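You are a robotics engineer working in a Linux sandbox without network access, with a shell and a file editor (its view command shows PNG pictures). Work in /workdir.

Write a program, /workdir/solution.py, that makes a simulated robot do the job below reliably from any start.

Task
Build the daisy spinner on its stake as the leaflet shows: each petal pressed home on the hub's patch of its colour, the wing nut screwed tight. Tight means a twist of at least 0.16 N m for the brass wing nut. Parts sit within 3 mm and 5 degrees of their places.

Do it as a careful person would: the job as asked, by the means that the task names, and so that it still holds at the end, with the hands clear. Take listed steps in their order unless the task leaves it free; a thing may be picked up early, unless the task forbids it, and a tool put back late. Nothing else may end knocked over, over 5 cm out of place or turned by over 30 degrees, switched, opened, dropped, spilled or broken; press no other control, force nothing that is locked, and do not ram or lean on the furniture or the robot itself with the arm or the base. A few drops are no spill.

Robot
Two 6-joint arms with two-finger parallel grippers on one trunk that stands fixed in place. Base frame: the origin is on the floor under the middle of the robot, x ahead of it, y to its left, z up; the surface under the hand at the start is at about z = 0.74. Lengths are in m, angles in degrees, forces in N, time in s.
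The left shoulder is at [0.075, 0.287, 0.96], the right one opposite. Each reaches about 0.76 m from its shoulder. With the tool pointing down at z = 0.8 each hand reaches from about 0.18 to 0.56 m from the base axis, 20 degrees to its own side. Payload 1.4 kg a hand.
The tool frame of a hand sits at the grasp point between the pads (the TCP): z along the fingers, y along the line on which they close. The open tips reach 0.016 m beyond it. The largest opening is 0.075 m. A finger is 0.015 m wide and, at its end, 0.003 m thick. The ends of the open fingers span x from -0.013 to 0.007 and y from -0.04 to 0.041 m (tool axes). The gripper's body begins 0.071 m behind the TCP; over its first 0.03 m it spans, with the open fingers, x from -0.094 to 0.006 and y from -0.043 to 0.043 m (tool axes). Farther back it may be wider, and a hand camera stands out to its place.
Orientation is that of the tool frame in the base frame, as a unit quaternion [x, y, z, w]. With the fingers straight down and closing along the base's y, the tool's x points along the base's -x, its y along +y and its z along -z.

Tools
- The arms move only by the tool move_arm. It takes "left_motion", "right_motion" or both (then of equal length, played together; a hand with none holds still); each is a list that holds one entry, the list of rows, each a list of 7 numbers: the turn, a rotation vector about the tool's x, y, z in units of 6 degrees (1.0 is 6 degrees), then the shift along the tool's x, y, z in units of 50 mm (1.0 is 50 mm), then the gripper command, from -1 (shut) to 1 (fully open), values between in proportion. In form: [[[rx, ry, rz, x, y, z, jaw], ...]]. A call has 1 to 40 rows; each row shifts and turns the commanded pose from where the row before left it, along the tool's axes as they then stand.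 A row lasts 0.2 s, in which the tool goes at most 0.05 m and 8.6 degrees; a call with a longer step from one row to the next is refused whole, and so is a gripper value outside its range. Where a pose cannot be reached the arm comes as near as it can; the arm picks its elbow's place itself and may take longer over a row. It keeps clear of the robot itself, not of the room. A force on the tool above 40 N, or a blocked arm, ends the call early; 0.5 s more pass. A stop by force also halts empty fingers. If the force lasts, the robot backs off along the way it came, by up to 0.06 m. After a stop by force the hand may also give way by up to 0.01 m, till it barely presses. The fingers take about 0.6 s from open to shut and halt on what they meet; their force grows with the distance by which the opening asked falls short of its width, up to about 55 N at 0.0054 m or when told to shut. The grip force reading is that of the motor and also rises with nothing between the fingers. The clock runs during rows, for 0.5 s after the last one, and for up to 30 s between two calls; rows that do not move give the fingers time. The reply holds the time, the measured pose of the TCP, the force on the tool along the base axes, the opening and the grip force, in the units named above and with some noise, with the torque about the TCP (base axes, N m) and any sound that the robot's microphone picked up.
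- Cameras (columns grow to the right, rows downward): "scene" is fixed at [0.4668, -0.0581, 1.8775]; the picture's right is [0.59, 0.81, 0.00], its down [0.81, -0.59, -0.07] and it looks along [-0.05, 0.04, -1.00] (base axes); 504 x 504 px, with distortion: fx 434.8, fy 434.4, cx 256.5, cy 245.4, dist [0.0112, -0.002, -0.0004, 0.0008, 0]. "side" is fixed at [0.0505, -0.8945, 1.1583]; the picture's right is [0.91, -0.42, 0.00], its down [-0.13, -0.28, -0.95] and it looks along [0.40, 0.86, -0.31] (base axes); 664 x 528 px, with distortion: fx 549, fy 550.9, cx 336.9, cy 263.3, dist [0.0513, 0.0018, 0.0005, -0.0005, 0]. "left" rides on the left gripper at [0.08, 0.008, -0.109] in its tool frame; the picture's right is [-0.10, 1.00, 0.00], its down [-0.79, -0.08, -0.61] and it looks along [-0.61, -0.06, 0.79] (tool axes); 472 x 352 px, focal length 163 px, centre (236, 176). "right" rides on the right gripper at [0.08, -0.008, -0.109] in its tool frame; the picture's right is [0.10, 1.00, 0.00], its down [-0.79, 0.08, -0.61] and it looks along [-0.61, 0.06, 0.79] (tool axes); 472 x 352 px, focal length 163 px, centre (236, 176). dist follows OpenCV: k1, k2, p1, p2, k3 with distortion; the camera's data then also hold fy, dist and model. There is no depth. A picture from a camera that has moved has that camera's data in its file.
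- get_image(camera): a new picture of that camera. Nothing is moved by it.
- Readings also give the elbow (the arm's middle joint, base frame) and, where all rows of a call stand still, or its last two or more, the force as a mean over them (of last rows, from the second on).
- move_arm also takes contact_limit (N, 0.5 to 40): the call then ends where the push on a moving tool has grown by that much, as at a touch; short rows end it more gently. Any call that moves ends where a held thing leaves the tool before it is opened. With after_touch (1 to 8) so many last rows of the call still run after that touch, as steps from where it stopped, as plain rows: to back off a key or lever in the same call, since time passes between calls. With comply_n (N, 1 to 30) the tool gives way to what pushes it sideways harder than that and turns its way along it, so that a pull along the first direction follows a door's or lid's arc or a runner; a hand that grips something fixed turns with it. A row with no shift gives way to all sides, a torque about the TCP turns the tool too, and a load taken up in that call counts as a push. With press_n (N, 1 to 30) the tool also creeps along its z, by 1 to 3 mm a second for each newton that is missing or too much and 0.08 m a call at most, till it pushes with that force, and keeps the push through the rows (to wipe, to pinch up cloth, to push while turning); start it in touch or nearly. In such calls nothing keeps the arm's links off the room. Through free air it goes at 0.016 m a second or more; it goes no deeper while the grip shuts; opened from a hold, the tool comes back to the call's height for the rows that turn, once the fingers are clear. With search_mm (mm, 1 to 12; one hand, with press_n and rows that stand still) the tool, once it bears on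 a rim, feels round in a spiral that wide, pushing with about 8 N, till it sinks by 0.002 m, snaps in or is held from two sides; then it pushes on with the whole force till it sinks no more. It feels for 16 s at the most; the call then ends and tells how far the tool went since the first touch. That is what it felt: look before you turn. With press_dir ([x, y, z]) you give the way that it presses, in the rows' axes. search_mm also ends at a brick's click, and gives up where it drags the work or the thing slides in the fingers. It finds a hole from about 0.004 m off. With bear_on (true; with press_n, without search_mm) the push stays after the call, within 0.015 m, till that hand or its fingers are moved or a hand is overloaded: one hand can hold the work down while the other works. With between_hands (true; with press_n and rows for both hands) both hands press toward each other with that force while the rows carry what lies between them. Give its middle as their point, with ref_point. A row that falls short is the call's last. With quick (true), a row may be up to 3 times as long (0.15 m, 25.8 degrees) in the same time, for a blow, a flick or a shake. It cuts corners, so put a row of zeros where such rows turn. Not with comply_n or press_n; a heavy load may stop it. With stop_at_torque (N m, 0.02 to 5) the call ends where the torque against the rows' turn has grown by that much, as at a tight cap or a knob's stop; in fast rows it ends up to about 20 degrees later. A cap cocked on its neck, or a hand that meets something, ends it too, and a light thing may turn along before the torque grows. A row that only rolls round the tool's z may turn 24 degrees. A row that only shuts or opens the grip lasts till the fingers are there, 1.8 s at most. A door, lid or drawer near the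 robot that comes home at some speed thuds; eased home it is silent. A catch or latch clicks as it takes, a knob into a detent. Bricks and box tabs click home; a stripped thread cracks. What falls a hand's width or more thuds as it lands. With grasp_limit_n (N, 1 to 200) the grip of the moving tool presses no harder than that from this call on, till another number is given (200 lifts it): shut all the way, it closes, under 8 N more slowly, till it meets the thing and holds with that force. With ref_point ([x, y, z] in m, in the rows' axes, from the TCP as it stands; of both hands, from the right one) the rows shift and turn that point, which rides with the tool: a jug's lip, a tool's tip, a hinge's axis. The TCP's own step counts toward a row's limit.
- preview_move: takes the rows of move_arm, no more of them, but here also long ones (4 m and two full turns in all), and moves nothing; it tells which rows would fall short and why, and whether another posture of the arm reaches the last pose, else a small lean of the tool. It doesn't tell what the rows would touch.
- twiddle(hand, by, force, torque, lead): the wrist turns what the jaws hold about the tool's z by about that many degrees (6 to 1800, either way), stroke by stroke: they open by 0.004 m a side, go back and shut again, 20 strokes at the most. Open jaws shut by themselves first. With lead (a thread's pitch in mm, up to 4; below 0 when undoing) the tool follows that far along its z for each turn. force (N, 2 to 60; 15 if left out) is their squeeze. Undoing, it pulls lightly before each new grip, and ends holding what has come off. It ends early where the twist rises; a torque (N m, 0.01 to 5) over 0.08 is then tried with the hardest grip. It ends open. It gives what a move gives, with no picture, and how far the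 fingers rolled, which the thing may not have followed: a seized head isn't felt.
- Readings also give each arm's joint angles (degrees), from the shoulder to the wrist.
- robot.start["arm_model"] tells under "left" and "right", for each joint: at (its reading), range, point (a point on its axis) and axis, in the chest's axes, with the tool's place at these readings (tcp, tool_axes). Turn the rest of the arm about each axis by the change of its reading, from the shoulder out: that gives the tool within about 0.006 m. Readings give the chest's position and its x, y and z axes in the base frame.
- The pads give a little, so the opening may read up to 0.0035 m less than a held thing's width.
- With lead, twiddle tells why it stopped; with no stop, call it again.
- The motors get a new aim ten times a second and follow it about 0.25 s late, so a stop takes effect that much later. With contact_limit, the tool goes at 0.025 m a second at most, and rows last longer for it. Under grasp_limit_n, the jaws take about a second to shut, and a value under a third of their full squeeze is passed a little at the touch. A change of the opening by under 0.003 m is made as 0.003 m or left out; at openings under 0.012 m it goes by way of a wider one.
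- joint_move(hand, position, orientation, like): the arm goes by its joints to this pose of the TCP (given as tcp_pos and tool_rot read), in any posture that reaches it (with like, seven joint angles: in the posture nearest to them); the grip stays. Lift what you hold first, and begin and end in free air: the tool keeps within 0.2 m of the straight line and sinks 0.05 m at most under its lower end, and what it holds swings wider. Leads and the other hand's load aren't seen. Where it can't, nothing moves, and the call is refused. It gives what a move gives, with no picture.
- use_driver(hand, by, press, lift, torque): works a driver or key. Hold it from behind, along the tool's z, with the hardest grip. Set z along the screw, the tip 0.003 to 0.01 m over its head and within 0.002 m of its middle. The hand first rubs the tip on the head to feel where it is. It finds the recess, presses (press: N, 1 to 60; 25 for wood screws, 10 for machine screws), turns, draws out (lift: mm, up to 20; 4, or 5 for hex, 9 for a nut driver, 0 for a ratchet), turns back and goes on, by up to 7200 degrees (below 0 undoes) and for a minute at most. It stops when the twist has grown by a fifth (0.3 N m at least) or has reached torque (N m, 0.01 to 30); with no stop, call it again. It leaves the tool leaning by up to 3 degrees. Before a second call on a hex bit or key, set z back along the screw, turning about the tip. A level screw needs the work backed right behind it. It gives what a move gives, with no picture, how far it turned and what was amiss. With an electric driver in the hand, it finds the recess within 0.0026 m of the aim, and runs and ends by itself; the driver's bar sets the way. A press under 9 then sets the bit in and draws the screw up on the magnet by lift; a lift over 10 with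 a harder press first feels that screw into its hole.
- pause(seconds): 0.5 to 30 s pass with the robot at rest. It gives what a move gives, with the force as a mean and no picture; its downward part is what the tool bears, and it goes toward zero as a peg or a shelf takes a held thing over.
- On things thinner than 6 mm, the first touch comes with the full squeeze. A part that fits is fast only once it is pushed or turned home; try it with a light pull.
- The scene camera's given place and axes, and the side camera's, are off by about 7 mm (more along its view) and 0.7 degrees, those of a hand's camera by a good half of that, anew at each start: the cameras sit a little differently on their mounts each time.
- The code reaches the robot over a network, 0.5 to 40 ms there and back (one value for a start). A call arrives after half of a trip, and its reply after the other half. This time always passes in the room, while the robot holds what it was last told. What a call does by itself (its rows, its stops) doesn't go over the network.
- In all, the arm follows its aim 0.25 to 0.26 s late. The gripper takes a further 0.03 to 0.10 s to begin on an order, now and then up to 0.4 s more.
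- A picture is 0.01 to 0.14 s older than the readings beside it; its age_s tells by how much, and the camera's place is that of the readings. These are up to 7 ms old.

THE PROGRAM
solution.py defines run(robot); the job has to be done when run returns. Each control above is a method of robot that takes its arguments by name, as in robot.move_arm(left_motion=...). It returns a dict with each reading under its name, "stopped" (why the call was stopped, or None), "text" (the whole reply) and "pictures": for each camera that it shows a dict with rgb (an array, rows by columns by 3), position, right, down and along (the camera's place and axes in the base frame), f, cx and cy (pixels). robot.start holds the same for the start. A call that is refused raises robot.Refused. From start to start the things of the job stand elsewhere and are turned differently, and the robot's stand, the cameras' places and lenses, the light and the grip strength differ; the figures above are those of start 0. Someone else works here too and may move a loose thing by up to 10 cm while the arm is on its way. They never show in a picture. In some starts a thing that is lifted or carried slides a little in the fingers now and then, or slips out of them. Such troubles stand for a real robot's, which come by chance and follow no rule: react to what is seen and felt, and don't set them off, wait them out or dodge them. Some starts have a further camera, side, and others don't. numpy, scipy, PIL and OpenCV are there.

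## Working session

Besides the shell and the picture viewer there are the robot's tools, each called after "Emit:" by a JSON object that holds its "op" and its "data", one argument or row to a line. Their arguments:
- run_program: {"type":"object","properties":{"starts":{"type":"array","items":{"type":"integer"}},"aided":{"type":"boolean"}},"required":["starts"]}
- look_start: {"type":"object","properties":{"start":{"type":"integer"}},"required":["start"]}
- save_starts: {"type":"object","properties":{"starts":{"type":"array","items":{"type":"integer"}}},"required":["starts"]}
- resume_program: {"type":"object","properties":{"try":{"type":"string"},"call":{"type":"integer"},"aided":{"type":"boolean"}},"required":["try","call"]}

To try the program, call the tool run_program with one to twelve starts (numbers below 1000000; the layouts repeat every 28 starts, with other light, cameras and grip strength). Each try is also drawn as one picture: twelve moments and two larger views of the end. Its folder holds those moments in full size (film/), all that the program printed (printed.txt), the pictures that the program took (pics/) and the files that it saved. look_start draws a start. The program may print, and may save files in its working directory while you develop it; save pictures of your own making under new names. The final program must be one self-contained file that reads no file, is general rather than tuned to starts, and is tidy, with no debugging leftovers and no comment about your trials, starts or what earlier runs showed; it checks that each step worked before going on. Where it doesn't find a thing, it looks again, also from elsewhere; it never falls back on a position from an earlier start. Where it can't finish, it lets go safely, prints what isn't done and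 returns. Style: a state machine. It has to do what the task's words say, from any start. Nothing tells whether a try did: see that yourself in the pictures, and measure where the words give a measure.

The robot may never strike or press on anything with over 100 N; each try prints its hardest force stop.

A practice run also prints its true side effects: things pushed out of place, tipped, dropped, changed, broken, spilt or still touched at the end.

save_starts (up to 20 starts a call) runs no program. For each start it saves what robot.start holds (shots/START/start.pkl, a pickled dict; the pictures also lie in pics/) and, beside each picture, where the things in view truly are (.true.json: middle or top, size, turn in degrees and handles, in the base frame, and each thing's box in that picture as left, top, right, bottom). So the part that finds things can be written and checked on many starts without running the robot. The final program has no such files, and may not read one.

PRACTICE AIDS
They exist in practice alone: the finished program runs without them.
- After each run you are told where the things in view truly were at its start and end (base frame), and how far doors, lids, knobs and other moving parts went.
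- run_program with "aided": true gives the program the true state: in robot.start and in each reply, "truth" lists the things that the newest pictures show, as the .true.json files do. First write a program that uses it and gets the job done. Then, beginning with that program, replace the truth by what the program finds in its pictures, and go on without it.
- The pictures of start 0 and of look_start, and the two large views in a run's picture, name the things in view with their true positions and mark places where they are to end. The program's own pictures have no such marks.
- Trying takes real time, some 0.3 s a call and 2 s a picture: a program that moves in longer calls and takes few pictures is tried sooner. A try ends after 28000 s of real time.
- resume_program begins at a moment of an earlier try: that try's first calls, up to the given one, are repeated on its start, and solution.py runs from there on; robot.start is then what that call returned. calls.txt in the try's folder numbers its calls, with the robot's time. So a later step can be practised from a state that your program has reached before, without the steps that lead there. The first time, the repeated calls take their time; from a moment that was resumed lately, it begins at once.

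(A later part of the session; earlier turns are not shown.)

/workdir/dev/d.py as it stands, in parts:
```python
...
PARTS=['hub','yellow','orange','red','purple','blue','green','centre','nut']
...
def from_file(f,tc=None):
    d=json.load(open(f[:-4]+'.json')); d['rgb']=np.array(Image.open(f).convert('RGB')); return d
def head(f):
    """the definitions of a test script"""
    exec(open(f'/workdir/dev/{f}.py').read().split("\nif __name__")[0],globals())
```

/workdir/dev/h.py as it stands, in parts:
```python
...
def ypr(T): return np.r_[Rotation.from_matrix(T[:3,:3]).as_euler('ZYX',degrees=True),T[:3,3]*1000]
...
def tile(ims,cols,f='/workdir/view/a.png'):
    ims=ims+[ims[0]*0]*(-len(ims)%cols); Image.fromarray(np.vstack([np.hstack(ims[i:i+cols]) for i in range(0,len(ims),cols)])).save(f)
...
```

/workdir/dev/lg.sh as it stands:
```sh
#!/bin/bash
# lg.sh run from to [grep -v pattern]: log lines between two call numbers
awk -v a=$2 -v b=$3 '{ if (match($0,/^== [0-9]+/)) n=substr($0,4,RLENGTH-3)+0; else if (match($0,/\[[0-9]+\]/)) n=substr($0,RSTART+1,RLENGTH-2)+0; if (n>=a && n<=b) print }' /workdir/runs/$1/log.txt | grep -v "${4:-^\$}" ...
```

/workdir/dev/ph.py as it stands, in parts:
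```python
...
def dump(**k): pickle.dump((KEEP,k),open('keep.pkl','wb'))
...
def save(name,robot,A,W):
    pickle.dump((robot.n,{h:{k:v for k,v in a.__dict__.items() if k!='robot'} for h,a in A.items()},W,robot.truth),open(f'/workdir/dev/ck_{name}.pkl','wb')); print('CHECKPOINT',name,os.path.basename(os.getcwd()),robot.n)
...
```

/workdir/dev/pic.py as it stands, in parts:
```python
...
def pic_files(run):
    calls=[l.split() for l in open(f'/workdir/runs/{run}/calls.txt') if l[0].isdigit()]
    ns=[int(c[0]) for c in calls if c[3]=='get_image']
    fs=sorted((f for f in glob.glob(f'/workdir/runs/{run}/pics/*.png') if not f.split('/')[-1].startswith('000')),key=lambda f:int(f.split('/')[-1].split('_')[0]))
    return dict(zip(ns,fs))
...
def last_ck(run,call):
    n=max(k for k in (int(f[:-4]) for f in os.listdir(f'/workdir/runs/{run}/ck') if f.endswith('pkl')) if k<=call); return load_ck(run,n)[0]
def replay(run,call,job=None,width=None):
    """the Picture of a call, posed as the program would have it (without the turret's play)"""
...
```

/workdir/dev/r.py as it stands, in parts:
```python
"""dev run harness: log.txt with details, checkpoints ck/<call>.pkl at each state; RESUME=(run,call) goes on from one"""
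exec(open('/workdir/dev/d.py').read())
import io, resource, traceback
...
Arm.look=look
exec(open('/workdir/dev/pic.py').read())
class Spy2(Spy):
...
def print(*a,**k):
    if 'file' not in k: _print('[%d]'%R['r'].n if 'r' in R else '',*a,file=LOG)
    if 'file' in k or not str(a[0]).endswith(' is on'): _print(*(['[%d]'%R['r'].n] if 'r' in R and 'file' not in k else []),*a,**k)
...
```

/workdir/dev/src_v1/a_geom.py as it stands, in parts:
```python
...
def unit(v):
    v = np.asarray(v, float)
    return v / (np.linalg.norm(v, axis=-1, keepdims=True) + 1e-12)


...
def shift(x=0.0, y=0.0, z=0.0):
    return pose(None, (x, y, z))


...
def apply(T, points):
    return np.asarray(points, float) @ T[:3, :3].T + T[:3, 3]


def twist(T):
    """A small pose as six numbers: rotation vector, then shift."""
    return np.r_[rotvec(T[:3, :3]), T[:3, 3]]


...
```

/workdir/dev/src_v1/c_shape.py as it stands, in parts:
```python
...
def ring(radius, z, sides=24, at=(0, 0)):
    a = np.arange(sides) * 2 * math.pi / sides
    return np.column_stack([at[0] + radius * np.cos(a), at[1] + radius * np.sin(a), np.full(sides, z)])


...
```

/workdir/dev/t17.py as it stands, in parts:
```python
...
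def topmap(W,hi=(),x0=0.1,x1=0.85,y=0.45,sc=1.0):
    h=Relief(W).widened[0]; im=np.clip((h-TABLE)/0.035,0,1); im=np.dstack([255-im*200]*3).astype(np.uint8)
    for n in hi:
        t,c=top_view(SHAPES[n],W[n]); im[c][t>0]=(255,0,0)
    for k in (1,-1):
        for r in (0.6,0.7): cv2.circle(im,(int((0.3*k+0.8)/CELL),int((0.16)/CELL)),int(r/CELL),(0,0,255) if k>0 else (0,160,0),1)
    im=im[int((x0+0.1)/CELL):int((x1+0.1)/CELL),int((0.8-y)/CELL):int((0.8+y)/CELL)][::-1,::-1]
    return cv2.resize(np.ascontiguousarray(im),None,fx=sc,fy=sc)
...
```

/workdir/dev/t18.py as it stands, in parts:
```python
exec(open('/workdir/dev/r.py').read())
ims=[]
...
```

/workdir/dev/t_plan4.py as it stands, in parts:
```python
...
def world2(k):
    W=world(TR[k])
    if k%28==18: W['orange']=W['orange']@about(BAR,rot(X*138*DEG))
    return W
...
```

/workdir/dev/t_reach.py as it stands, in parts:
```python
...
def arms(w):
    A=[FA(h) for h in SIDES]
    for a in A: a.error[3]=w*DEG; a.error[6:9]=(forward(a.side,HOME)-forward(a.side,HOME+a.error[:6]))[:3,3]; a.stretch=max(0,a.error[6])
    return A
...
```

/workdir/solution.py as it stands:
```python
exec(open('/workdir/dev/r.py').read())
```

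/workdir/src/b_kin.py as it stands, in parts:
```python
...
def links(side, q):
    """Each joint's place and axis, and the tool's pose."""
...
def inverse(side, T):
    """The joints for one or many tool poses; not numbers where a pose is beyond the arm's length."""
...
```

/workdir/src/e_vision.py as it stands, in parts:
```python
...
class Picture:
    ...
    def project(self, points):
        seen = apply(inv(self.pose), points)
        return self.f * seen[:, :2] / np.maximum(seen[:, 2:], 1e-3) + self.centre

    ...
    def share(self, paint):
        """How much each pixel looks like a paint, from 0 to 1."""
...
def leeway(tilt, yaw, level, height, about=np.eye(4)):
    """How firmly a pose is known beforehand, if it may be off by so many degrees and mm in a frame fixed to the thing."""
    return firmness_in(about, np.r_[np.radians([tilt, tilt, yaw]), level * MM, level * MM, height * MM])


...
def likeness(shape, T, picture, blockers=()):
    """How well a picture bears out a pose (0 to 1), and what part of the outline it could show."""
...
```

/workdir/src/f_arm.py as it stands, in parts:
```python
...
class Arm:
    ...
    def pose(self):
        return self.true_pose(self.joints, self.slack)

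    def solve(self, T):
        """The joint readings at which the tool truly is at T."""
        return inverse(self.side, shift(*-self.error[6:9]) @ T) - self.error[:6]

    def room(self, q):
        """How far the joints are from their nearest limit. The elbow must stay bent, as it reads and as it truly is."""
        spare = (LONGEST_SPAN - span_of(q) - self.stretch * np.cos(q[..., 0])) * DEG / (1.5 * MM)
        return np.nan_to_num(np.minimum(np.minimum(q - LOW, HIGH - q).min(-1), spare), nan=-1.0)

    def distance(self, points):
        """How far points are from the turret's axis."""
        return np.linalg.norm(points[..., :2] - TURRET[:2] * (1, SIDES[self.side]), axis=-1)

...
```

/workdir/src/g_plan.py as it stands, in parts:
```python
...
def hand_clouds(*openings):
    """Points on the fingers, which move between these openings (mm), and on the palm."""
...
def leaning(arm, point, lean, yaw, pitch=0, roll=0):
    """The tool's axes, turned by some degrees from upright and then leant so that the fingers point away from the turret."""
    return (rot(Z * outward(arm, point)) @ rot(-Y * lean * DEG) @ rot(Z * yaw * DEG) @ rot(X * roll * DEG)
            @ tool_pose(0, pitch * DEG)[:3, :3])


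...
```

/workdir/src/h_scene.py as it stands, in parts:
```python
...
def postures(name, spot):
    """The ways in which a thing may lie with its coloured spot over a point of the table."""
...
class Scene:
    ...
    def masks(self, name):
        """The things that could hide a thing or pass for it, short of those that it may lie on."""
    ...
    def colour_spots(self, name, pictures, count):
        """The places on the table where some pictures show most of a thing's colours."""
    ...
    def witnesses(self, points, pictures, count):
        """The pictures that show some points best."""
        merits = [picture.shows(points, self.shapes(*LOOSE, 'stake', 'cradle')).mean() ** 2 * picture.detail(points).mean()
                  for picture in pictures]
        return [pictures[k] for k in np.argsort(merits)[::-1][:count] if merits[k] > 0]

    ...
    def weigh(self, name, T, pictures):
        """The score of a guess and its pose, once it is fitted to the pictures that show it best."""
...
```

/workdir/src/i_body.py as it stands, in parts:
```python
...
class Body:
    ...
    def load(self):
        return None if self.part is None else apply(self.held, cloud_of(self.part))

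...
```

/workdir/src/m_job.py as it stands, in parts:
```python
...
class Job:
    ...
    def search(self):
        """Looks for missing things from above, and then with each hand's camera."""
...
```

```bash
cd /workdir && W=130 dev/lg.sh 042_start3 0 100 "settle\|== .*choose\|calibrate\|   ! \|sight\|check_hold\|bare\|grip\|down miss\|best_\|recover\|study\|decide\|update .* rack" | head -50; cat > dev/t19.py <<'E'
exec(open('/workdir/dev/d.py').read()); head('t17')
ims=[]
for k,ns in ((4,['orange']),(14,['orange']),(3,['nut'])):
    im=topmap(world2(k),ns,sc=1.15); cv2.putText(im,str(k),(5,25),0,0.8,(200,0,200),2); ims.append(im)
tile(ims,3)
A=arms(0)
for k in range(28):
    W=world2(k); out=[]
    for n in PARTS:
        P=[(0,0,0),(0.033,0,0),(0.078,0,0)] if n in PATCHES else [(0,0,0)]
        d=[min(a.distance(apply(W[n],p)) for a in A) for p in P]
        if d[0]>0.62 or W[n][0,3]<0.235: out.append('%s (%.0f,%.0f) %s'%(n,*W[n][:2,3]*1000,np.round(np.array(d)*1000).astype(int)))
    if out: print(k,'; '.join(out))
E
python3 dev/t19.py
```

```text
== 0 t0 cpu0 wake None None
 [1] find_mount -> 0.9196 
 [3] find_mount -> 0.9572 
== 4 t4 cpu0 find_stake None None
 [5] update hub -> 0.07237 None
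 [5] update red -> 0.8634 [-80.3 10.6 19.4 402.1 -154.7 763.2]
 [5] update orange -> 0.8388 [-170.2 -4.8 -33.3 328.2 387.6 736.8]
 [5] update yellow -> 0.8752 [-54.8 7.6 -12.2 220.4 66.7 758.9]
 [5] update green -> 0.8457 [77.2 0. -13. 571.2 299.2 741.6]
 [5] update blue -> 0.8592 [-155.3 4.1 -3.7 287.7 -120.7 756.2]
 [5] update purple -> 0.8337 [28.9 0. -13. 309.3 189.3 741.6]
 [5] update centre -> 0.9429 [-1.5 0. 0. 473.7 211.7 740. ]
 [5] update nut -> 0.8733 [178.7 3.7 90. 203.9 165.9 748.4]
== 50 t80 cpu9 search None right
 [53] update hub -> 0.07655 None
 [53] update red -> 0.8593 [-80.3 10.8 19.1 402.1 -154.8 763.3]
 [53] update orange -> 0.8443 [-170.1 -5.5 -29. 328.1 387.2 735.8]
 [53] update yellow -> 0.8726 [-54.9 8.2 -13.3 220.5 66.5 759.4]
 [53] update green -> 0.8396 [77.3 0. -13. 571.2 299.2 741.6]
 [53] update blue -> 0.8587 [-154.9 3.9 -11.2 286.9 -119.9 756. ]
 [53] update purple -> 0.836 [28.9 0. -13. 309.3 189.2 741.6]
 [53] update centre -> 0.9427 [0.6 0. 0. 473.7 211.7 740. ]
 [53] update nut -> 0.8723 [178.8 4.3 90. 203.9 165.7 748.4]
 [59] update hub -> 0.7286 [-6.5 0. 0. 425.9 13.3 740. ]
 [65] update nut -> 0.8054 [178. 0.6 90. 200.6 168.1 748.4]
 [65] update yellow -> 0.8314 [-53. 0. -13. 216.3 64.4 741.6]
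== 65 t99 cpu16 push nut aside left
[65] push: there is no free way for the left arm
 [72] update nut -> 0.8316 [178.9 -1.9 90. 201.2 168.1 748.4]
 [72] update purple -> 0.8525 [28.4 0. -13. 305.1 192.1 741.6]
== 72 t110 cpu25 push nut aside left
[72] push: there is no free way for the left arm
 [81] update nut -> 0.8807 [179.3 5. 90. 201.1 169. 748.4]
 [81] update yellow -> 0.8378 [-53.1 0. -13. 216.4 64.4 741.6]
== 81 t128 cpu34 push nut aside left
[81] push: there is no free way for the left arm
 [88] update nut -> 0.8393 [178.2 -1.3 90. 200.8 167.9 748.4]
 [88] update yellow -> 0.7382 [-52.9 0. -13. 216.3 65.1 741.6]
 [88] update purple -> 0.8351 [28.6 0. -13. 306.4 192.2 741.6]
== 88 t141 cpu44 push nut aside left
[88] push: there is no free way for the left arm
 [95] update nut -> 0.8394 [178.4 0.2 90. 200.4 168. 748.4]
 [95] update purple -> 0.8426 [28.4 0. -13. 304.9 192.2 741.6]
1 yellow (229,-308) [170 196 234]
3 yellow (231,55) [299 332 365]; nut (215,159) [210]
4 orange (775,-6) [773 741 696]
6 orange (615,17) [622 606 562]
8 nut (677,134) [639]
9 orange (711,422) [662 641 615]; red (662,26) [661 656 618]; centre (617,20) [623]
11 yellow (229,-201) [196 221 258]
14 orange (717,142) [676 660 639]
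15 orange (671,-4) [679 684 690]
20 green (229,238) [180 164 152]
21 blue (675,-117) [642 616 583]
24 hub (208,193) [183]; blue (231,-37) [314 281 236]
26 centre (637,-5) [648]
27 blue (675,-64) [659 633 599]; centre (629,-21) [634]
```

View /workdir/view/a.png

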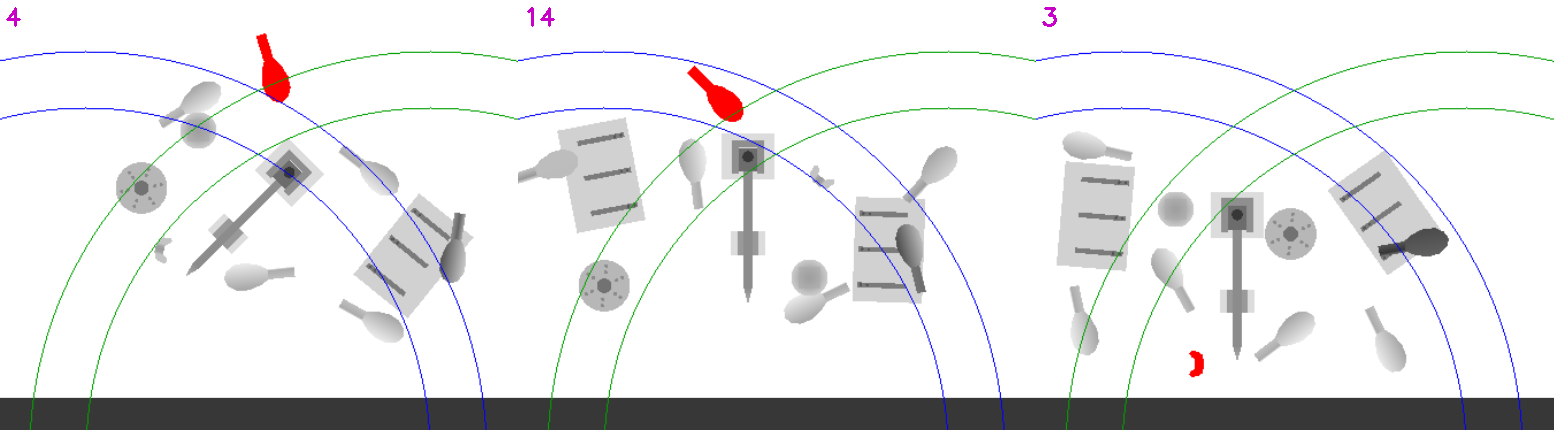

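```bash
cd /workdir
cat > dev/p1.py <<'E'
exec(open('/workdir/dev/d.py').read())
def run(robot):
    rng=np.random.default_rng(1); out=[]; texts={}
    for side in SIDES:
        arm=Arm(robot,side); k=SIDES[side]
        for _ in range(6000):
            if len(out)>=(350 if k>0 else 500): break
            p=np.array([rng.uniform(0.17,0.27),k*rng.uniform(0.0,0.52),TABLE+rng.uniform(0.002,0.11)])
            T=pose(leaning(arm,p,rng.uniform(-35,25),rng.uniform(-110,110),rng.uniform(-20,20),rng.uniform(-20,20)),p)@shift(z=-TIP)
            q=inverse(side,T)
            if not arm.room(q)>3*DEG: continue
            op=rng.choice([0,0.03,0.06,0.075]); fingers,palm=hand_clouds(round(op/MM)); palm=palm[palm[:,0]<0.009]
            P=apply(T,np.vstack([fingers,palm])); d=np.hypot(np.maximum(P[:,0]-0.14,0),np.maximum(P[:,2]-0.9,0)).min()
            if not 0.005<d<0.05: continue
            T2=shift(0.07,0,0.03)@T
            if not arm.room(inverse(side,T2))>1*DEG: continue
            rows=[]; at=arm.command
            for S in (T2,T):
                m=twist(inv(at)@S); rows.append([float(v) for v in np.r_[m[:3]/(6*DEG),m[3:]/0.05,2*op/WIDEST-1]]); at=S
            t=robot.preview_move(**{side+'_motion':[rows]})['text']; out.append((side,T,op,t))
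    pickle.dump(out,open('probe.pkl','wb')); print(len(out))
E
echo "exec(open('/workdir/dev/p1.py').read())" > solution.py
```

```text
(no output)
```

Emit:
{"op": "run_program", "data": {
  "starts": [3]
}}

```text
start 3: the program ran to its end; ended at 3 s after 500 calls; force stops 0; side effects: none; picture: runs/043_start3/film.png
truly, at the start (base frame, m): spinner hub middle [0.441, 0.007, 0.752], turned -6.0 degrees; daisy centre middle [0.484, 0.207, 0.748], turned 176.0 degrees; red petal middle [0.422, -0.207, 0.768], turned -80.0 degrees; orange petal middle [0.29, 0.371, 0.748], turned 132.0 degrees; yellow petal middle [0.262, 0.017, 0.748], turned -173.0 degrees; green petal middle [0.589, 0.344, 0.748], turned -103.0 degrees; blue petal middle [0.257, -0.156, 0.748], turned -34.0 degrees; purple petal middle [0.361, 0.21, 0.748], turned 89.0 degrees; brass wing nut middle [0.215, 0.171, 0.748], turned 179.0 degrees; spinner stake middle [0.357, 0.1, 0.787], turned -90.0 degrees; right petal rack middle [0.478, -0.159, 0.754], turned -55.0 degrees; left petal rack middle [0.472, 0.346, 0.754], turned 85.0 degrees
truly, at the end (base frame, m): spinner hub middle [0.441, 0.007, 0.752], turned -6.0 degrees; daisy centre middle [0.484, 0.207, 0.748], turned 176.0 degrees; red petal middle [0.422, -0.207, 0.768], turned -80.0 degrees; orange petal middle [0.29, 0.371, 0.748], turned 132.0 degrees; yellow petal middle [0.262, 0.017, 0.748], turned -173.0 degrees; green petal middle [0.589, 0.344, 0.748], turned -103.0 degrees; blue petal middle [0.257, -0.156, 0.748], turned -34.0 degrees; purple petal middle [0.361, 0.21, 0.748], turned 89.0 degrees; brass wing nut middle [0.215, 0.171, 0.748], turned 179.0 degrees; spinner stake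 middle [0.357, 0.1, 0.787], turned -90.0 degrees; right petal rack middle [0.478, -0.159, 0.754], turned -55.0 degrees; left petal rack middle [0.472, 0.346, 0.754], turned 85.0 degrees
500
```

```bash
cd /workdir && cat > dev/t20.py <<'E'
exec(open('/workdir/dev/d.py').read())
import re,collections
D=pickle.load(open('runs/043_start3/probe.pkl','rb'))
print(collections.Counter(re.sub(r'[-\d.]+','#',d[3])[:260] for d in D).most_common(6))
E
python3 dev/t20.py
```

```text
[('every row is in reach', 303), ("left hand would fall short: row # (row #: the arm would meet the robot's body; short by # m and # degrees; no clear posture reaches the last pose from here; it does with the tool turned by [#, #, #] degrees about the base axes)", 90), ("left hand would fall short: row # (row #: the arm would meet the robot's body; short by # m and # degrees; no clear posture reaches the last pose from here)", 30), ("right hand would fall short: row # (row #: the arm would meet the robot's body; short by # m and # degrees; no clear posture reaches the last pose from here; it does with the tool turned by [#, #, #] degrees about the base axes)", 27), ("right hand would fall short: row # (row #: the arm would meet the robot's body; short by # m and # degrees; no clear posture reaches the last pose from here)", 23), ('right hand would fall short: row #, # (row #: the arm would meet the other arm; short by # m and # degrees; no clear posture reaches the last pose from here; it does with the tool turned by [#, #, #] degrees about the base axes)', 12)]
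```

```bash
cd /workdir && cat > dev/t20.py <<'E'
exec(open('/workdir/dev/d.py').read())
import re,collections
D=[d for d in pickle.load(open('runs/043_start3/probe.pkl','rb')) if 'other arm' not in d[3]]
bad=np.array(["robot's body" in d[3] for d in D]); print(len(D),bad.sum())
def pts(d,cam=False):
    f,p=hand_clouds(round(d[2]/MM)); p=p if cam else p[p[:,0]<0.009]
    return apply(d[1],np.vstack([f,p]))
for cam in (0,1):
  P=[pts(d,cam) for d in D]; best=[]
  for x in (0.12,0.13,0.14,0.15,0.16):
    for z in (0.86,0.88,0.9,0.92,0.94):
      for z0 in (0.7,0.8,0.85):
        dd=np.array([np.hypot(np.maximum(p[:,0]-x,0),np.maximum(np.maximum(p[:,2]-z,z0-p[:,2]),0)).min() for p in P])
        for m in np.arange(0.005,0.045,0.002): best.append((int(((dd<m)!=bad).sum()),x,z,z0,round(m,3),int((bad&(dd>=m)).sum())))
  print(cam,sorted(best)[:4])
P=[pts(d) for d in D]
dd=np.array([np.hypot(np.maximum(p[:,0]-0.14,0),np.maximum(p[:,2]-0.9,0)).min() for p in P])
for lo in np.arange(0.005,0.05,0.005): k=(dd>=lo)&(dd<lo+0.005); print(round(lo,3),k.sum(),bad[k].sum())
for i in np.flatnonzero(bad&(dd>0.028))[:14]:
    d=D[i]; p=P[i]; j=np.hypot(np.maximum(p[:,0]-0.14,0),np.maximum(p[:,2]-0.9,0)).argmin(); print(d[0],ypr(d[1]).round(),d[2],round(dd[i],3),(apply(inv(d[1]),p[j])*1000).round(),re.findall(r'short by [\d.]+',d[3]),np.degrees(inverse(d[0],d[1])).round())
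E
python3 dev/t20.py
```

```text
474 171
0 [(113, 0.15, 0.86, 0.8, np.float64(0.017), 70), (114, 0.14, 0.86, 0.8, np.float64(0.027), 66), (115, 0.13, 0.86, 0.8, np.float64(0.033), 85), (115, 0.13, 0.86, 0.8, np.float64(0.035), 78)]
1 [(107, 0.16, 0.86, 0.8, np.float64(0.007), 52), (111, 0.15, 0.86, 0.8, np.float64(0.013), 67), (111, 0.15, 0.86, 0.8, np.float64(0.017), 49), (111, 0.16, 0.86, 0.7, np.float64(0.007), 50)]
0.005 46 36
0.01 56 35
0.015 49 30
0.02 48 17
0.025 64 21
0.03 49 17
0.035 50 4
0.04 46 7
0.045 66 4
left [-172.   14.  152.  219.  486.  771.] 0.03 0.046 [   8.   46. -101.] ['short by 0.048'] [ 32.  11.  67. -11.  20.  25.]
left [-142.   17. -162.  244.  101.  765.] 0.0 0.032 [   8.   46. -101.] ['short by 0.054'] [-48.  11.  63.  -4.  15. -80.]
left [-167.   21. -156.  244.  153.  780.] 0.075 0.04 [   9.    7. -133.] ['short by 0.056'] [-29.  -0.  76. -17.  -4. -38.]
left [ 142.   21. -162.  236.   74.  779.] 0.075 0.041 [  8. -64. -76.] ['short by 0.013'] [-42.  15.  54.  -1. -17.  -4.]
left [-146.   11. -159.  249.  175.  768.] 0.075 0.045 [   8.   46. -101.] ['short by 0.037'] [-22.   4.  74. -11.  -3. -55.]
left [170.  39. 167. 251. 281. 861.] 0.03 0.046 [   8.  -46. -101.] ['short by 0.012'] [-21. -42.  75.  21.  20.  -9.]
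left [  95.  -20. -163.  198.  224.  808.] 0.03 0.035 [  8. -45. -62.] ['short by 0.011'] [-41.  24.  40.  52.   1.  41.]
left [-164.    9.  173.  218.  109.  769.] 0.075 0.043 [  8.  63. -76.] ['short by 0.004'] [-49.  21.  42.  30.  11. -66.]
left [146.  18. 169. 234. 370. 784.] 0.0 0.029 [   8.  -46. -101.] ['short by 0.014'] [ 18. -10.  75.   5.  -7.  49.]
left [167.  18. 174. 225. 285. 838.] 0.03 0.043 [  8. -46. -89.] ['short by 0.034'] [-11. -24.  67.  30.   5.   2.]
left [ 123.   -8. -169.  190.  294.  850.] 0.0 0.031 [  8. -45. -62.] ['short by 0.016'] [-13.  -2.  51.  54.  -2.  43.]
left [-162.   17. -164.  226.  300.  778.] 0.03 0.031 [   9.    7. -133.] ['short by 0.038'] [ 16.  -6.  76.   3. -16.  -2.]
left [-175.   -3.  172.  177.  381.  764.] 0.0 0.029 [ 6.  3. 16.] ['short by 0.008'] [20.  9. 66. 16.  9. 15.]
left [150.  23. 170. 227. 282. 850.] 0.03 0.031 [  8. -45. -76.] ['short by 0.018'] [-14. -34.  70.  30.   4.  15.]
```

```bash
cd /workdir && cat > dev/t20.py <<'E'
exec(open('/workdir/dev/d.py').read())
import re,collections
D=[d for d in pickle.load(open('runs/043_start3/probe.pkl','rb')) if 'other arm' not in d[3]]
bad=np.array(["robot's body" in d[3] for d in D])
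G=[]
for d in D:
    q=inverse(d[0],d[1]); pl=links(d[0],q)[0]; f,p=hand_clouds(round(d[2]/MM)); T=d[1]
    rail=p[(p[:,0]<0.009)&(p[:,2]>-0.0765)]; body=p[(p[:,0]<0.009)&(p[:,2]<-0.0765)&(p[:,2]>-0.1015)]
    cam=p[p[:,0]>0.07]
    G.append([apply(T,f),apply(T,rail),apply(T,body),apply(T,cam),apply(T,[(-0.044,0,z) for z in (-0.11,-0.13)]),pl[4:5],np.linspace(pl[4],pl[3],3)[1:],np.linspace(pl[3],pl[2],6)[1:]])
names='fingers rail body cam neck swing pitch fore'.split()
def dist(box):
    x,z1,z0,y=box
    return np.array([[np.linalg.norm(np.maximum(0,np.column_stack([p[:,0]-x,abs(p[:,1])-y,np.maximum(p[:,2]-z1,z0-p[:,2])])),axis=1).min() for p in g] for g in G])
res=[]
for box in [(x,z1,z0,y) for x in (0.125,0.14,0.15) for z1 in (0.87,0.9,0.92) for z0 in (0.6,0.8) for y in (0.36,0.42,0.6)]:
    dd=dist(box); r=np.array([0.01,0.01,0.01,0,0.03,0.03,0.03,0.03])
    for it in range(4):
        for k in range(8):
            o=np.delete(dd<r,k,1).any(1); c=np.arange(0,0.09,0.001); e=[((o|(dd[:,k]<v))!=bad).sum() for v in c]; r[k]=c[np.argmin(e)]
    pr=(dd<r).any(1); res.append((int((pr!=bad).sum()),int((bad&~pr).sum()),box,(r*1000).round().tolist()))
print(names)
for r in sorted(res)[:8]: print(r)
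E
python3 dev/t20.py; python3 -c "
from PIL import Image
im=Image.open('start0/pics/000_side.png'); im.resize((996,792)).crop((0,200,700,700)).save('view/a.png')"
```

```text
['fingers', 'rail', 'body', 'cam', 'neck', 'swing', 'pitch', 'fore']
(70, 47, (0.15, 0.87, 0.8, 0.42), [13.0, 12.0, 23.0, 1.0, 0.0, 0.0, 0.0, 0.0])
(73, 49, (0.14, 0.87, 0.8, 0.42), [23.0, 21.0, 32.0, 1.0, 84.0, 0.0, 0.0, 0.0])
(73, 51, (0.15, 0.87, 0.6, 0.42), [12.0, 12.0, 23.0, 1.0, 0.0, 0.0, 0.0, 0.0])
(74, 48, (0.125, 0.87, 0.8, 0.42), [36.0, 39.0, 48.0, 1.0, 0.0, 0.0, 0.0, 0.0])
(76, 48, (0.125, 0.87, 0.6, 0.42), [36.0, 39.0, 48.0, 1.0, 0.0, 0.0, 0.0, 0.0])
(76, 53, (0.14, 0.87, 0.6, 0.42), [22.0, 21.0, 32.0, 1.0, 84.0, 0.0, 0.0, 0.0])
(77, 41, (0.15, 0.9, 0.8, 0.42), [13.0, 12.0, 16.0, 0.0, 64.0, 88.0, 0.0, 0.0])
(80, 45, (0.15, 0.9, 0.6, 0.42), [10.0, 12.0, 16.0, 0.0, 64.0, 88.0, 0.0, 0.0])
```

View /workdir/view/a.png

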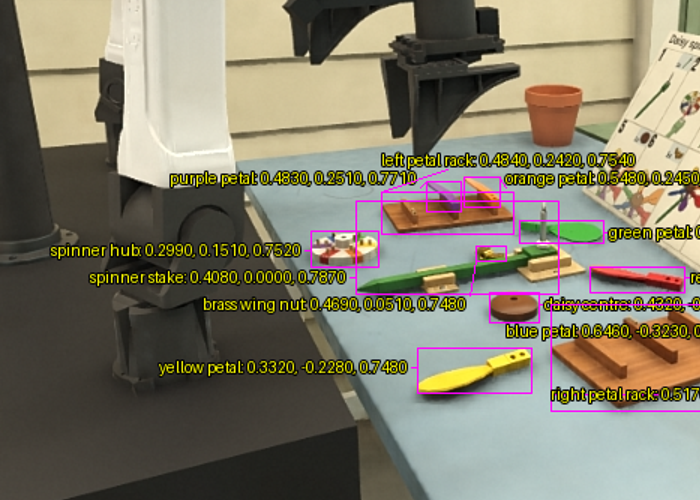

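```bash
cd /workdir && cat > dev/t20.py <<'E'
exec(open('/workdir/dev/d.py').read())
import re,collections
D=[d for d in pickle.load(open('runs/043_start3/probe.pkl','rb')) if 'other arm' not in d[3]]
B=[d for d in D if "robot's body" in d[3] and 'row 2 (row 2' in d[3]]
print(len(B)); rows=[]
for d in B:
    s=float(re.findall(r'short by ([\d.]+)',d[3])[0]); T=shift(*s*unit([0.07,0,0.03]))@d[1]
    f,p=hand_clouds(round(d[2]/MM)); cam=apply(T,[(0.093,0,-0.127)])[0]; P=apply(T,np.vstack([f,p[p[:,0]<0.009]])); P=P[P[:,2]<0.9]
    rows.append((P[:,0].min(),cam,T,d,s))
rows.sort(key=lambda r:-r[0])
for r in rows[:130:4]:
    pl=links(r[3][0],inverse(r[3][0],r[2]))[0]
    print(round(r[0]*1000),'cam',(r[1]*1000).round(),'wrist',(pl[4]*1000).round(),ypr(r[2]).round()[:3],r[3][2],r[4])
E
python3 dev/t20.py | sed 's/  */ /g; s/\. / /g; s/\.\]/]/g'
```

```text
170
237 cam [158 174 877] wrist [266 215 960] [-167 21 -156] 0.075 0.056
226 cam [129 301 943] wrist [ 244 270 1022] [167 18 174] 0.03 0.034
219 cam [134 313 950] wrist [ 248 339 1032] [-160 20 160] 0.03 0.062
210 cam [119 349 962] wrist [ 212 430 1033] [-144 15 -162] 0.0 0.031
199 cam [ 211 -357 956] wrist [ 271 -234 996] [-111 1 162] 0.0 0.031
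195 cam [183 193 852] wrist [236 265 963] [-126 35 179] 0.06 0.013
193 cam [ 135 -298 997] wrist [ 274 -325 1014] [170 -9 175] 0.075 0.019
189 cam [118 267 938] wrist [ 200 186 1023] [143 22 158] 0.06 0.027
188 cam [ 205 -380 945] wrist [ 222 -264 1027] [-96 19 174] 0.0 0.014
185 cam [ 208 323 1009] wrist [ 288 441 1000] [-119 -19 161] 0.0 0.007
184 cam [ 109 -309 911] wrist [ 230 -364 963] [162 7 158] 0.03 0.016
182 cam [289 206 947] wrist [276 67 918] [ 76 -26 -149] 0.03 0.018
182 cam [ 274 -356 930] wrist [ 266 -214 946] [-81 -8 159] 0.0 0.034
181 cam [222 145 921] wrist [230 3 924] [ 93 -15 179] 0.03 0.024
180 cam [ 229 -237 1000] wrist [ 205 -375 1026] [ 79 -5 -176] 0.0 0.015
179 cam [ 93 214 896] wrist [221 203 958] [-180 11 162] 0.06 0.014
178 cam [ 123 -140 882] wrist [ 228 -124 976] [-160 28 150] 0.06 0.005
178 cam [224 221 943] wrist [239 84 979] [ 94 -1 -173] 0.03 0.033
177 cam [ 94 -390 884] wrist [ 226 -391 937] [ 178 6 -174] 0.03 0.012
176 cam [ 134 -20 1005] wrist [ 255 50 1029] [-148 -7 173] 0.03 0.019
175 cam [181 514 946] wrist [ 234 411 1029] [ 113 20 -167] 0.03 0.015
175 cam [ 249 -284 936] wrist [ 228 -421 970] [ 81 -2 -180] 0.0 0.016
172 cam [130 65 914] wrist [257 4 934] [ 152 -8 -173] 0.0 0.013
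171 cam [197 222 953] wrist [204 82 978] [ 97 -5 166] 0.0 0.005
171 cam [237 254 995] wrist [ 207 116 1016] [ 76 -7 -175] 0.0 0.013
170 cam [253 131 914] wrist [298 246 985] [-101 17 146] 0.06 0.008
170 cam [150 235 879] wrist [200 124 953] [121 17 158] 0.0 0.004
170 cam [264 473 896] wrist [320 343 913] [ 103 -6 -141] 0.06 0.012
169 cam [198 71 950] wrist [ 252 180 1025] [-111 17 163] 0.06 0.004
169 cam [187 141 918] wrist [211 260 993] [-104 16 -174] 0.03 0.004
168 cam [ 142 -434 958] wrist [ 274 -382 956] [-158 -17 179] 0.06 0.011
167 cam [168 -29 936] wrist [293 39 933] [-147 -16 162] 0.06 0.012
166 cam [142 83 979] wrist [256 -2 968] [147 -20 165] 0.06 0.018
```

```bash
cd /workdir && cat > dev/t20.py <<'E'
exec(open('/workdir/dev/d.py').read())
import re,collections
D=[d for d in pickle.load(open('runs/043_start3/probe.pkl','rb')) if 'other arm' not in d[3]]
S=[]
for d in D:
    b="robot's body" in d[3]; S.append((d[0],d[1],d[2],b))
    if 'row 2 (row 2' in d[3]:
        s=float(re.findall(r'short by ([\d.]+)',d[3])[0]); u=unit([0.07,0,0.03])
        if s>0.008: S.append((d[0],shift(*(s-0.007)*u)@d[1],d[2],True))
        S.append((d[0],shift(*(s+0.004)*u)@d[1],d[2],False))
bad=np.array([s[3] for s in S]); G=[]
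for side,T,op,_ in S:
    f,p=hand_clouds(round(op/MM))
    G.append([apply(T,f[::3]),apply(T,p[(p[:,0]<0.009)&(p[:,2]>-0.0765)]),apply(T,p[(p[:,0]<0.009)&(p[:,2]<-0.0765)&(p[:,2]>-0.1015)]),apply(T,[(0.093,0,-0.127)]),apply(T,[(-0.044,0,z) for z in (-0.11,-0.14,-0.166)])])
def dist(x,z1,y): return np.array([[np.linalg.norm(np.maximum(0,np.column_stack([p[:,0]-x,abs(p[:,1])-y,p[:,2]-z1])),axis=1).min() for p in g] for g in G])
def foot(x0): return np.array([[np.hypot(np.hypot(p[:,0]-x0,abs(p[:,1])-0.3),np.maximum(0,p[:,2]-1.0)).min() for p in g] for g in G])
res=[]; F=foot(0.06)
for box in [(x,z1,y) for x in (0.14,0.15) for z1 in (0.76,0.8,0.82,0.84,0.86,0.88,0.9) for y in (0.42,0.6)]:
    dd=np.hstack([dist(*box),F]); r=np.array([0.01,0.01,0.01,0.02,0.03,0.05,0.05,0.05,0.07,0.05])
    for it in range(5):
        for k in range(10):
            o=np.delete(dd<r,k,1).any(1); c=np.arange(0,0.16,0.002); e=[((o|(dd[:,k]<v))!=bad).sum() for v in c]; r[k]=c[np.argmin(e)]
    pr=(dd<r).any(1); res.append((int((pr!=bad).sum()),int((bad&~pr).sum()),box,(r*1000).round().tolist()))
print(len(S),'fingers rail body cam neck')
for r in sorted(res)[:6]: print(r)
_,_,box,r=sorted(res)[0]; dd=np.hstack([dist(*box),F]); sp=(dd-np.array(r)/1000).min(1)
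for i in np.argsort(-sp*bad)[:12]: print(round(sp[i]*1000),S[i][0],ypr(S[i][1]).round(),S[i][2],(G[i][3][0]*1000).round(),np.degrees(inverse(S[i][0],S[i][1])).round())
E
python3 dev/t20.py | sed 's/  */ /g; s/\. / /g; s/\.\]/]/g'
```

```text
767 fingers rail body cam neck
(127, 86, (0.15, 0.86, 0.42), [16.0, 14.0, 22.0, 20.0, 88.0, 0.0, 102.0, 0.0, 64.0, 0.0])
(129, 86, (0.14, 0.86, 0.42), [26.0, 24.0, 28.0, 20.0, 98.0, 0.0, 102.0, 0.0, 64.0, 0.0])
(131, 72, (0.15, 0.88, 0.42), [16.0, 12.0, 22.0, 2.0, 80.0, 0.0, 0.0, 114.0, 58.0, 0.0])
(136, 69, (0.14, 0.84, 0.42), [26.0, 36.0, 0.0, 40.0, 0.0, 0.0, 104.0, 114.0, 74.0, 144.0])
(142, 89, (0.14, 0.88, 0.42), [26.0, 0.0, 30.0, 2.0, 90.0, 0.0, 102.0, 0.0, 58.0, 0.0])
(144, 66, (0.15, 0.84, 0.42), [16.0, 28.0, 0.0, 40.0, 0.0, 0.0, 104.0, 114.0, 74.0, 144.0])
26 left [-110 -11 163 201 180 814] 0.0 [214 104 951] [-17 12 49 47 -10 -84]
23 right [-111 1 162 201 -254 834] 0.0 [ 204 -357 953] [ 18 3 49 51 12 -53]
22 left [-104 3 165 200 359 848] 0.0 [209 255 966] [ 23 -1 49 53 11 -54]
20 right [-119 10 158 199 -229 814] 0.0 [ 185 -350 914] [ 15 4 54 41 22 -49]
19 right [-103 19 152 201 -364 789] 0.0 [ 231 -498 866] [ -22 22 45 55 12 -107]
18 left [ 76 -7 -175 202 182 855] 0.0 [231 254 992] [-53 2 44 52 3 51]
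18 left [-110 -11 163 193 180 811] 0.0 [206 104 948] [-18 12 51 45 -10 -85]
17 right [ -64 14 162 204 -207 822] 0.0 [ 290 -298 917] [ 32 7 48 52 16 -88]
14 left [129 -5 177 203 143 824] 0.0 [146 203 958] [-50 13 40 42 3 1]
14 right [149 -18 166 188 -88 865] 0.0 [ 129 -89 1011] [35 -2 50 35 22 69]
14 left [ 123 -8 -169 198 294 853] 0.0 [179 369 990] [-13 -1 49 55 -2 44]
13 left [-119 -19 161 190 386 862] 0.0 [ 202 323 1006] [ 32 16 35 65 8 -27]
```

```bash
cd /workdir && sed -i 's/f,p=hand_clouds(round(op\/MM))/f,p=hand_clouds(75)/' dev/t20.py && python3 dev/t20.py | sed 's/  */ /g; s/\. / /g; s/\.\]/]/g' | head -14
```

```text
767 fingers rail body cam neck
(43, 21, (0.15, 0.86, 0.42), [12.0, 0.0, 10.0, 20.0, 0.0, 0.0, 0.0, 0.0, 66.0, 0.0])
(49, 24, (0.14, 0.86, 0.42), [22.0, 0.0, 18.0, 20.0, 0.0, 0.0, 0.0, 0.0, 66.0, 0.0])
(50, 27, (0.14, 0.84, 0.42), [24.0, 0.0, 0.0, 40.0, 0.0, 74.0, 0.0, 0.0, 66.0, 0.0])
(63, 30, (0.15, 0.84, 0.42), [16.0, 0.0, 0.0, 40.0, 0.0, 74.0, 0.0, 0.0, 66.0, 0.0])
(68, 28, (0.15, 0.86, 0.6), [10.0, 0.0, 10.0, 20.0, 0.0, 0.0, 0.0, 0.0, 66.0, 0.0])
(72, 29, (0.14, 0.86, 0.6), [20.0, 16.0, 22.0, 20.0, 0.0, 0.0, 0.0, 0.0, 66.0, 0.0])
15 right [ 166 12 -177 207 -262 849] 0.075 [ 95 -227 954] [ 16 -20 61 41 -8 29]
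13 left [-180 11 162 200 255 792] 0.06 [ 86 214 893] [-32 1 63 27 21 -34]
11 left [-180 11 162 193 255 789] 0.06 [ 80 214 891] [-33 1 65 26 21 -36]
7 left [-126 35 179 263 315 799] 0.06 [177 193 849] [-12 -7 70 12 32 -62]
6 right [ 145 17 171 213 -427 793] 0.06 [ 99 -372 886] [-48 -1 64 13 13 -12]
6 left [-138 7 -170 223 376 839] 0.06 [129 320 952] [35 -9 57 34 -9 -8]
5 left [-144 15 -162 233 387 866] 0.0 [112 349 959] [ 42 -15 55 37 -19 6]
```

```bash
cd /workdir; grep "update blue" runs/042_start7/log.txt | cut -c1-90; grep get_image runs/042_start7/calls.txt | awk '$1>=436 && $1<=454 {printf "%s ", $1}'; cat > dev/t21.py <<'E'
exec(open('/workdir/dev/d.py').read()); exec(open('/workdir/dev/pic.py').read())
p=replay('042_start3',5); c=p.project(np.array([[0.441,0.007,0.752]]))[0].astype(int)
b=np.s_[c[1]-45:c[1]+45,c[0]-45:c[0]+45]
raw=from_file(pic_files('042_start3')[5])['rgb']
print(p.table_colour, p.rgb[c[1]+3,c[0]+3], raw[c[1]+3,c[0]+3])
ims=[cv2.resize(np.clip(i,0,255).astype(np.uint8),(360,360),interpolation=cv2.INTER_NEAREST) for i in (raw[b],p.rgb[b],np.dstack([p.share('white')[b]*255]*3))]
F=pic_files('042_start7')
ims+=[cv2.resize(np.array(Image.open(F[n]).convert('RGB'))[:,60:412],(360,360)) for n in sorted(F) if 440<=n<=449][-3:]
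tile(ims,3)
E
python3 dev/t21.py
```

```text
   [5] update blue -> 0.8594 [   7.3    2.9   -7.5  501.6 -210.   754.5]
   [143] update blue -> 0.8601 [   7.3    3.    -9.7  501.5 -210.3  754.6]
   [421] update blue -> 0.8425 [   7.5    0.   -13.   504.8 -209.4  741.6]
   [446] update blue -> 0.6201 [ 91.5   7.6  -3.3 254.5  24.1 758.1]
   [461] update blue -> 0.8566 [124.3   0.  -13.  331.4  29.3 741.6]
   [467] update blue -> 0.6656 [124.1   0.  -13.  329.5  29.2 741.6]
443 446 449 451 453 [136. 151. 151.] [260.29 239.47 224.74] [236 226 202]
```

View /workdir/view/a.png

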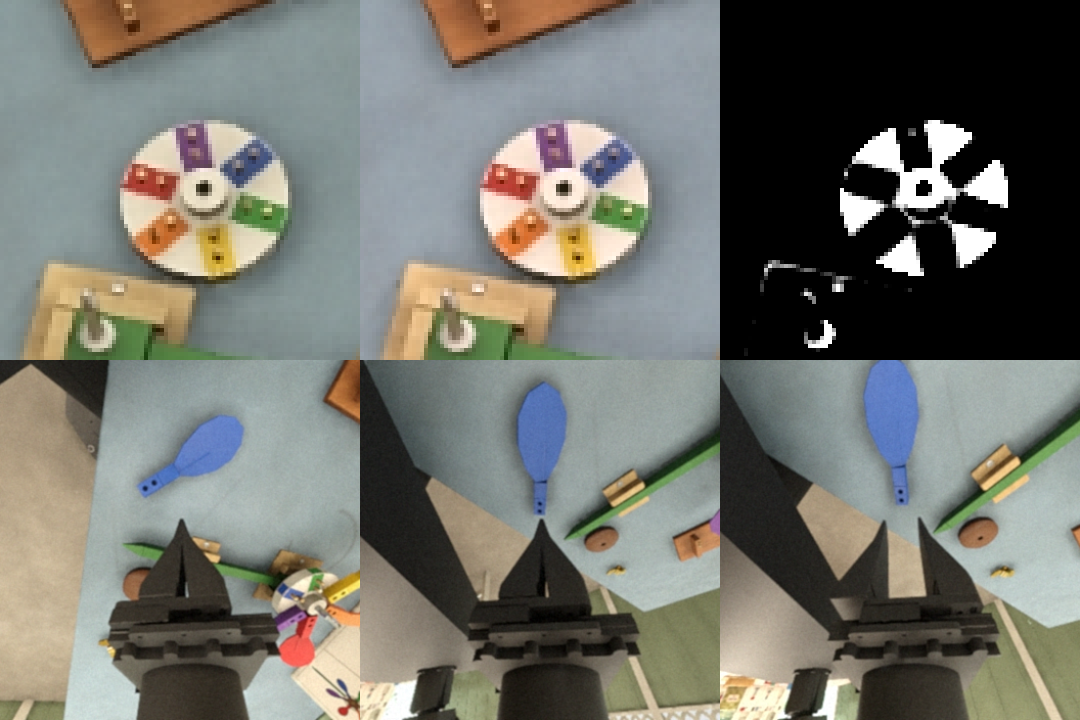

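```bash
cd /workdir && cat > dev/t21.py <<'E'
exec(open('/workdir/dev/r.py').read())
p=replay('042_start3',5); job=last_ck('042_start3',6); sc=job.scene
sc.places={k:v for k,v in sc.places.items() if k in('robot','stake','cradle','leaflet')}
print(sc.colour_spots('hub',[p],6).round(3), ypr(sc.places['leaflet']).round())
job=last_ck('042_start7',440); sc=job.scene; print(ypr(sc.places['blue']).round(1),job.hands.arm.side)
P=[replay('042_start7',n,job) for n in (443,446,449,451,453)]
for p in P:
    T=search(SHAPES['blue'],[sc.places['blue']],p,0.03)[0][1]; ab=shift(*SHAPES['blue'].middle)@pose(T[:3,:3].T)
    A=fit(SHAPES['blue'],T,[p],leeway(3,10,20,0.3,ab),COARSE+FINE)[0]; B=fit(SHAPES['blue'],A,[p],leeway(12,12,20,20,ab),(4,*FINE,1.5,1.5))[0]
    print(ypr(A).round(1),'%.2f'%likeness(SHAPES['blue'],A,p)[0],ypr(B).round(1),'%.2f'%likeness(SHAPES['blue'],B,p)[0],np.degrees(job.hands.arm.solve(p.tool)).round())
print([(np.degrees(a.error[:6]).round(1),(a.error[6:9]*1000).round()) for a in job.hands.arms])
E
python3 dev/t21.py | sed 's/  */ /g'
```

```text
[[0.12 0.51 0.75]
 [0.43 0.01 0.75]] [ 0. -0. 0. 671. -13. 740.]
[ 90. 0. -13. 257. 20. 741.6] right
[ 92.4 1.7 -10.4 256.4 25.7 742.9] 0.88 [ 92.4 1.8 -9.9 256.4 25.7 743.1] 0.89 [42. 40. 3. 45. 14. 60.]
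[ 92.6 1.4 -12.1 260. 23.4 742.7] 0.88 [ 92.5 1.6 -12.3 260.1 23.3 742.6] 0.88 [ 63. 30. 12. 53. -14. 142.]
[ 92.4 0.4 -10.7 258.1 24. 741.8] 0.87 [ 92.4 1.3 -11.1 258.1 23.9 741.7] 0.88 [ 58. 26. 18. 50. -7. 144.]
[ 92.3 0.3 -10.8 257.8 23.8 741.7] 0.87 [ 92.3 0.5 -10.9 257.8 23.7 741.6] 0.87 [ 58. 30. 20. 44. -7. 143.]
[ 92.6 0.8 -11.8 257.4 23.8 742.2] 0.84 [ 92.6 0.9 -12. 257.4 23.6 741.9] 0.85 [ 58. 34. 21. 40. -7. 142.]
[(array([ 0.4, -0.1, 0.6, 7.6, -1.1, -1.1]), array([33., 21., -5.])), (array([-0.1, 0.5, -0. , -0.5, 0.7, 2.4]), array([-0., 10., 3.]))]
```

```bash
cd /workdir && cat > dev/t21.py <<'E'
exec(open('/workdir/dev/r.py').read())
p=replay('042_start3',5); job=last_ck('042_start3',6); sc=job.scene
sc.places={k:v for k,v in sc.places.items() if k in('robot','stake','cradle','leaflet')}
for spot in sc.colour_spots('hub',[p],3):
    w=sc.witnesses(ring(SHAPES['hub'].radius/2,0,6)+spot,[p],1); print(spot,len(w))
    for s,T in search(SHAPES['hub'],postures('hub',spot),p,0.044,sc.masks('hub'))[:3]: print(round(s,2),ypr(T).round(),sc.weigh('hub',T,[p])[0])
E
python3 dev/t21.py | sed 's/  */ /g'; cat dev/t_see.py | cut -c1-250; cat dev/t5.py | cut -c1-200
```

```text
[0.12 0.51 0.75] 1
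0.41 [-165. 0. 0. 125. 511. 740.] 0.07237288090456158
0.41 [-45. 0. 0. 125. 511. 740.] 0.071997359613316
0.41 [ 15. 0. 0. 125. 511. 740.] 0.07237288090456158
[0.43 0.01 0.75] 1
0.15 [ 0. 0. 0. 428. 14. 740.] 0.7453853078462067
0.14 [-15. 0. 0. 428. 14. 740.] 0.7453952934476842
0.03 [ 15. 0. 0. 432. 8. 740.] 0.745410158818921
exec(open('/workdir/dev/d.py').read())
def datas(sel=None):
    for f in sorted(glob.glob('/workdir/runs/032_start0/data.pkl')+glob.glob('/workdir/runs/033*/data.pkl')):
        k=int(f.split('start')[1].split('/')[0])
        if sel and k not in sel: continue
        D=pickle.load(open(f,'rb')); tr=dict(TR[k%28]); tr.update({n:t for n,t in D['truth'].items() if n not in tr}); yield k,D,world(tr)
def err(n,T,P):
    d=apply(T,SHAPES[n].middle)-apply(P,SHAPES[n].middle); ax=2 if n=='nut' else 0
    y=0 if n=='centre' else wrap(heading(T[:3,ax])-heading(P[:3,ax]))/DEG
    return d*1000,y
if __name__=='__main__':
  for k,D,W in datas():
    p=Picture(D['scene'],camera_pose(D['scene'])); sc=Scene(); out=[]; t0=time.time(); W[STAND]=W['stake']
    for n in [STAND,'leaflet',*RACKS,'hub',*PATCHES,'centre','nut']:
        if n=='leaflet':
            T=sc.places['stake']@shift(0.17)
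            for r in (0.2,0.05): s,T=search(SHAPES[n],[T@turn(Z,y*DEG) for y in range(-9,10,3)],p,r,sc.masks(n))[0]
            T=fit(SHAPES[n],T,[p],leeway(0.05,5,30,0.2),COARSE)[0]; s2=0
        else:
            spots=colour_spots(n,p,sc.masks(n),4)
            if n in RACKS: spots=[s for s in spots if (apply(inv(sc.places['stake']),s)[1]>0)==(n=='left rack')]
            g=sc.guesses(n,p,spots,0.05 if n==STAND else 0.025)
            if not g: out.append(n+' NONE'); continue
            s,T=g[0]; s2=max([a for a,U in g if np.linalg.norm(spot_of(n,U)-spot_of(n,T))>0.04],default=-1)
        if n==STAND:
            T=fit(SHAPES[n],T,[p],ON_TABLE,(5,3)+FINE)[0]; sc.places['stake']=sc.places['cradle']=T; off=W['stake']@inv(T)
        else: sc.places[n]=T
        if n in W: d,y=err(n,T if n==STAND else off@T,W[n]); y=wrap(2*y*DEG)/2/DEG if n in RACKS else y; out.append('%s %.2f/%.2f %.0f,%.0f'%(n[:3],s,s2,np.hypot(*d[:2]),y))
        else: out.append('%s %.2f'%(n[:3],s))
    print(k,'%.1fs'%(time.time()-t0),' | '.join(out))
__name__='x'
exec(open('/workdir/dev/t_see.py').read())
sel=eval(sys.argv[1]) if len(sys.argv)>1 else None
ims=[]
for k,D,W in datas(sel):
    p=Picture(D['scene'],camera_pose(D['scene'])); sc=Scene(); out=[]; t0=time.time()
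    s=sc.find_stand([p]); off=W['stake']@inv(sc.places['stake']); p.pose=off@p.pose
    for n in ('stake','cradle','leaflet'): sc.places[n]=off@sc.places[n]
    sc.survey(LOOSE,[p]); t1=time.time()-t0
    for n in RACKS:
        m=min([r for r in RACKS if r in W],key=lambda r:gap(W[r],sc.places[n])[0]); out.append('%.0f'%np.hypot(*err(n,sc.places[n],W[m])[0][:2]))
    for n in PARTS:
        pics=[unpack(d) for d in D['views'][n]]; s=sc.update(n,pics,True)
        if n not in sc.places: out.append('%s LOST %.2f'%(n,s)); continue
        T=sc.places[n]; d,y=err(n,T,W[n]); bad=np.hypot(*d[:2])>3 or abs(d[2])>2.5 or abs(y)>4 or s<0.62
        out.append('%s %.2f'%(n[:3],s)+(' !%.0f,%.0f,%.0f'%(np.hypot(*d[:2]),d[2],y) if bad else ''))
        if bad:
            for q in pics: im=overlay(q,[(SHAPES[n],T)],size=220); cv2.putText(im,'%d %s'%(k,n),(2,14),0,0.5,(255,255,255)); ims.append(im)
    print(k,'%.1f %.1fs'%(t1,time.time()-t0),'|'.join(out),flush=True)
if ims: tile(ims[:48],8)
```

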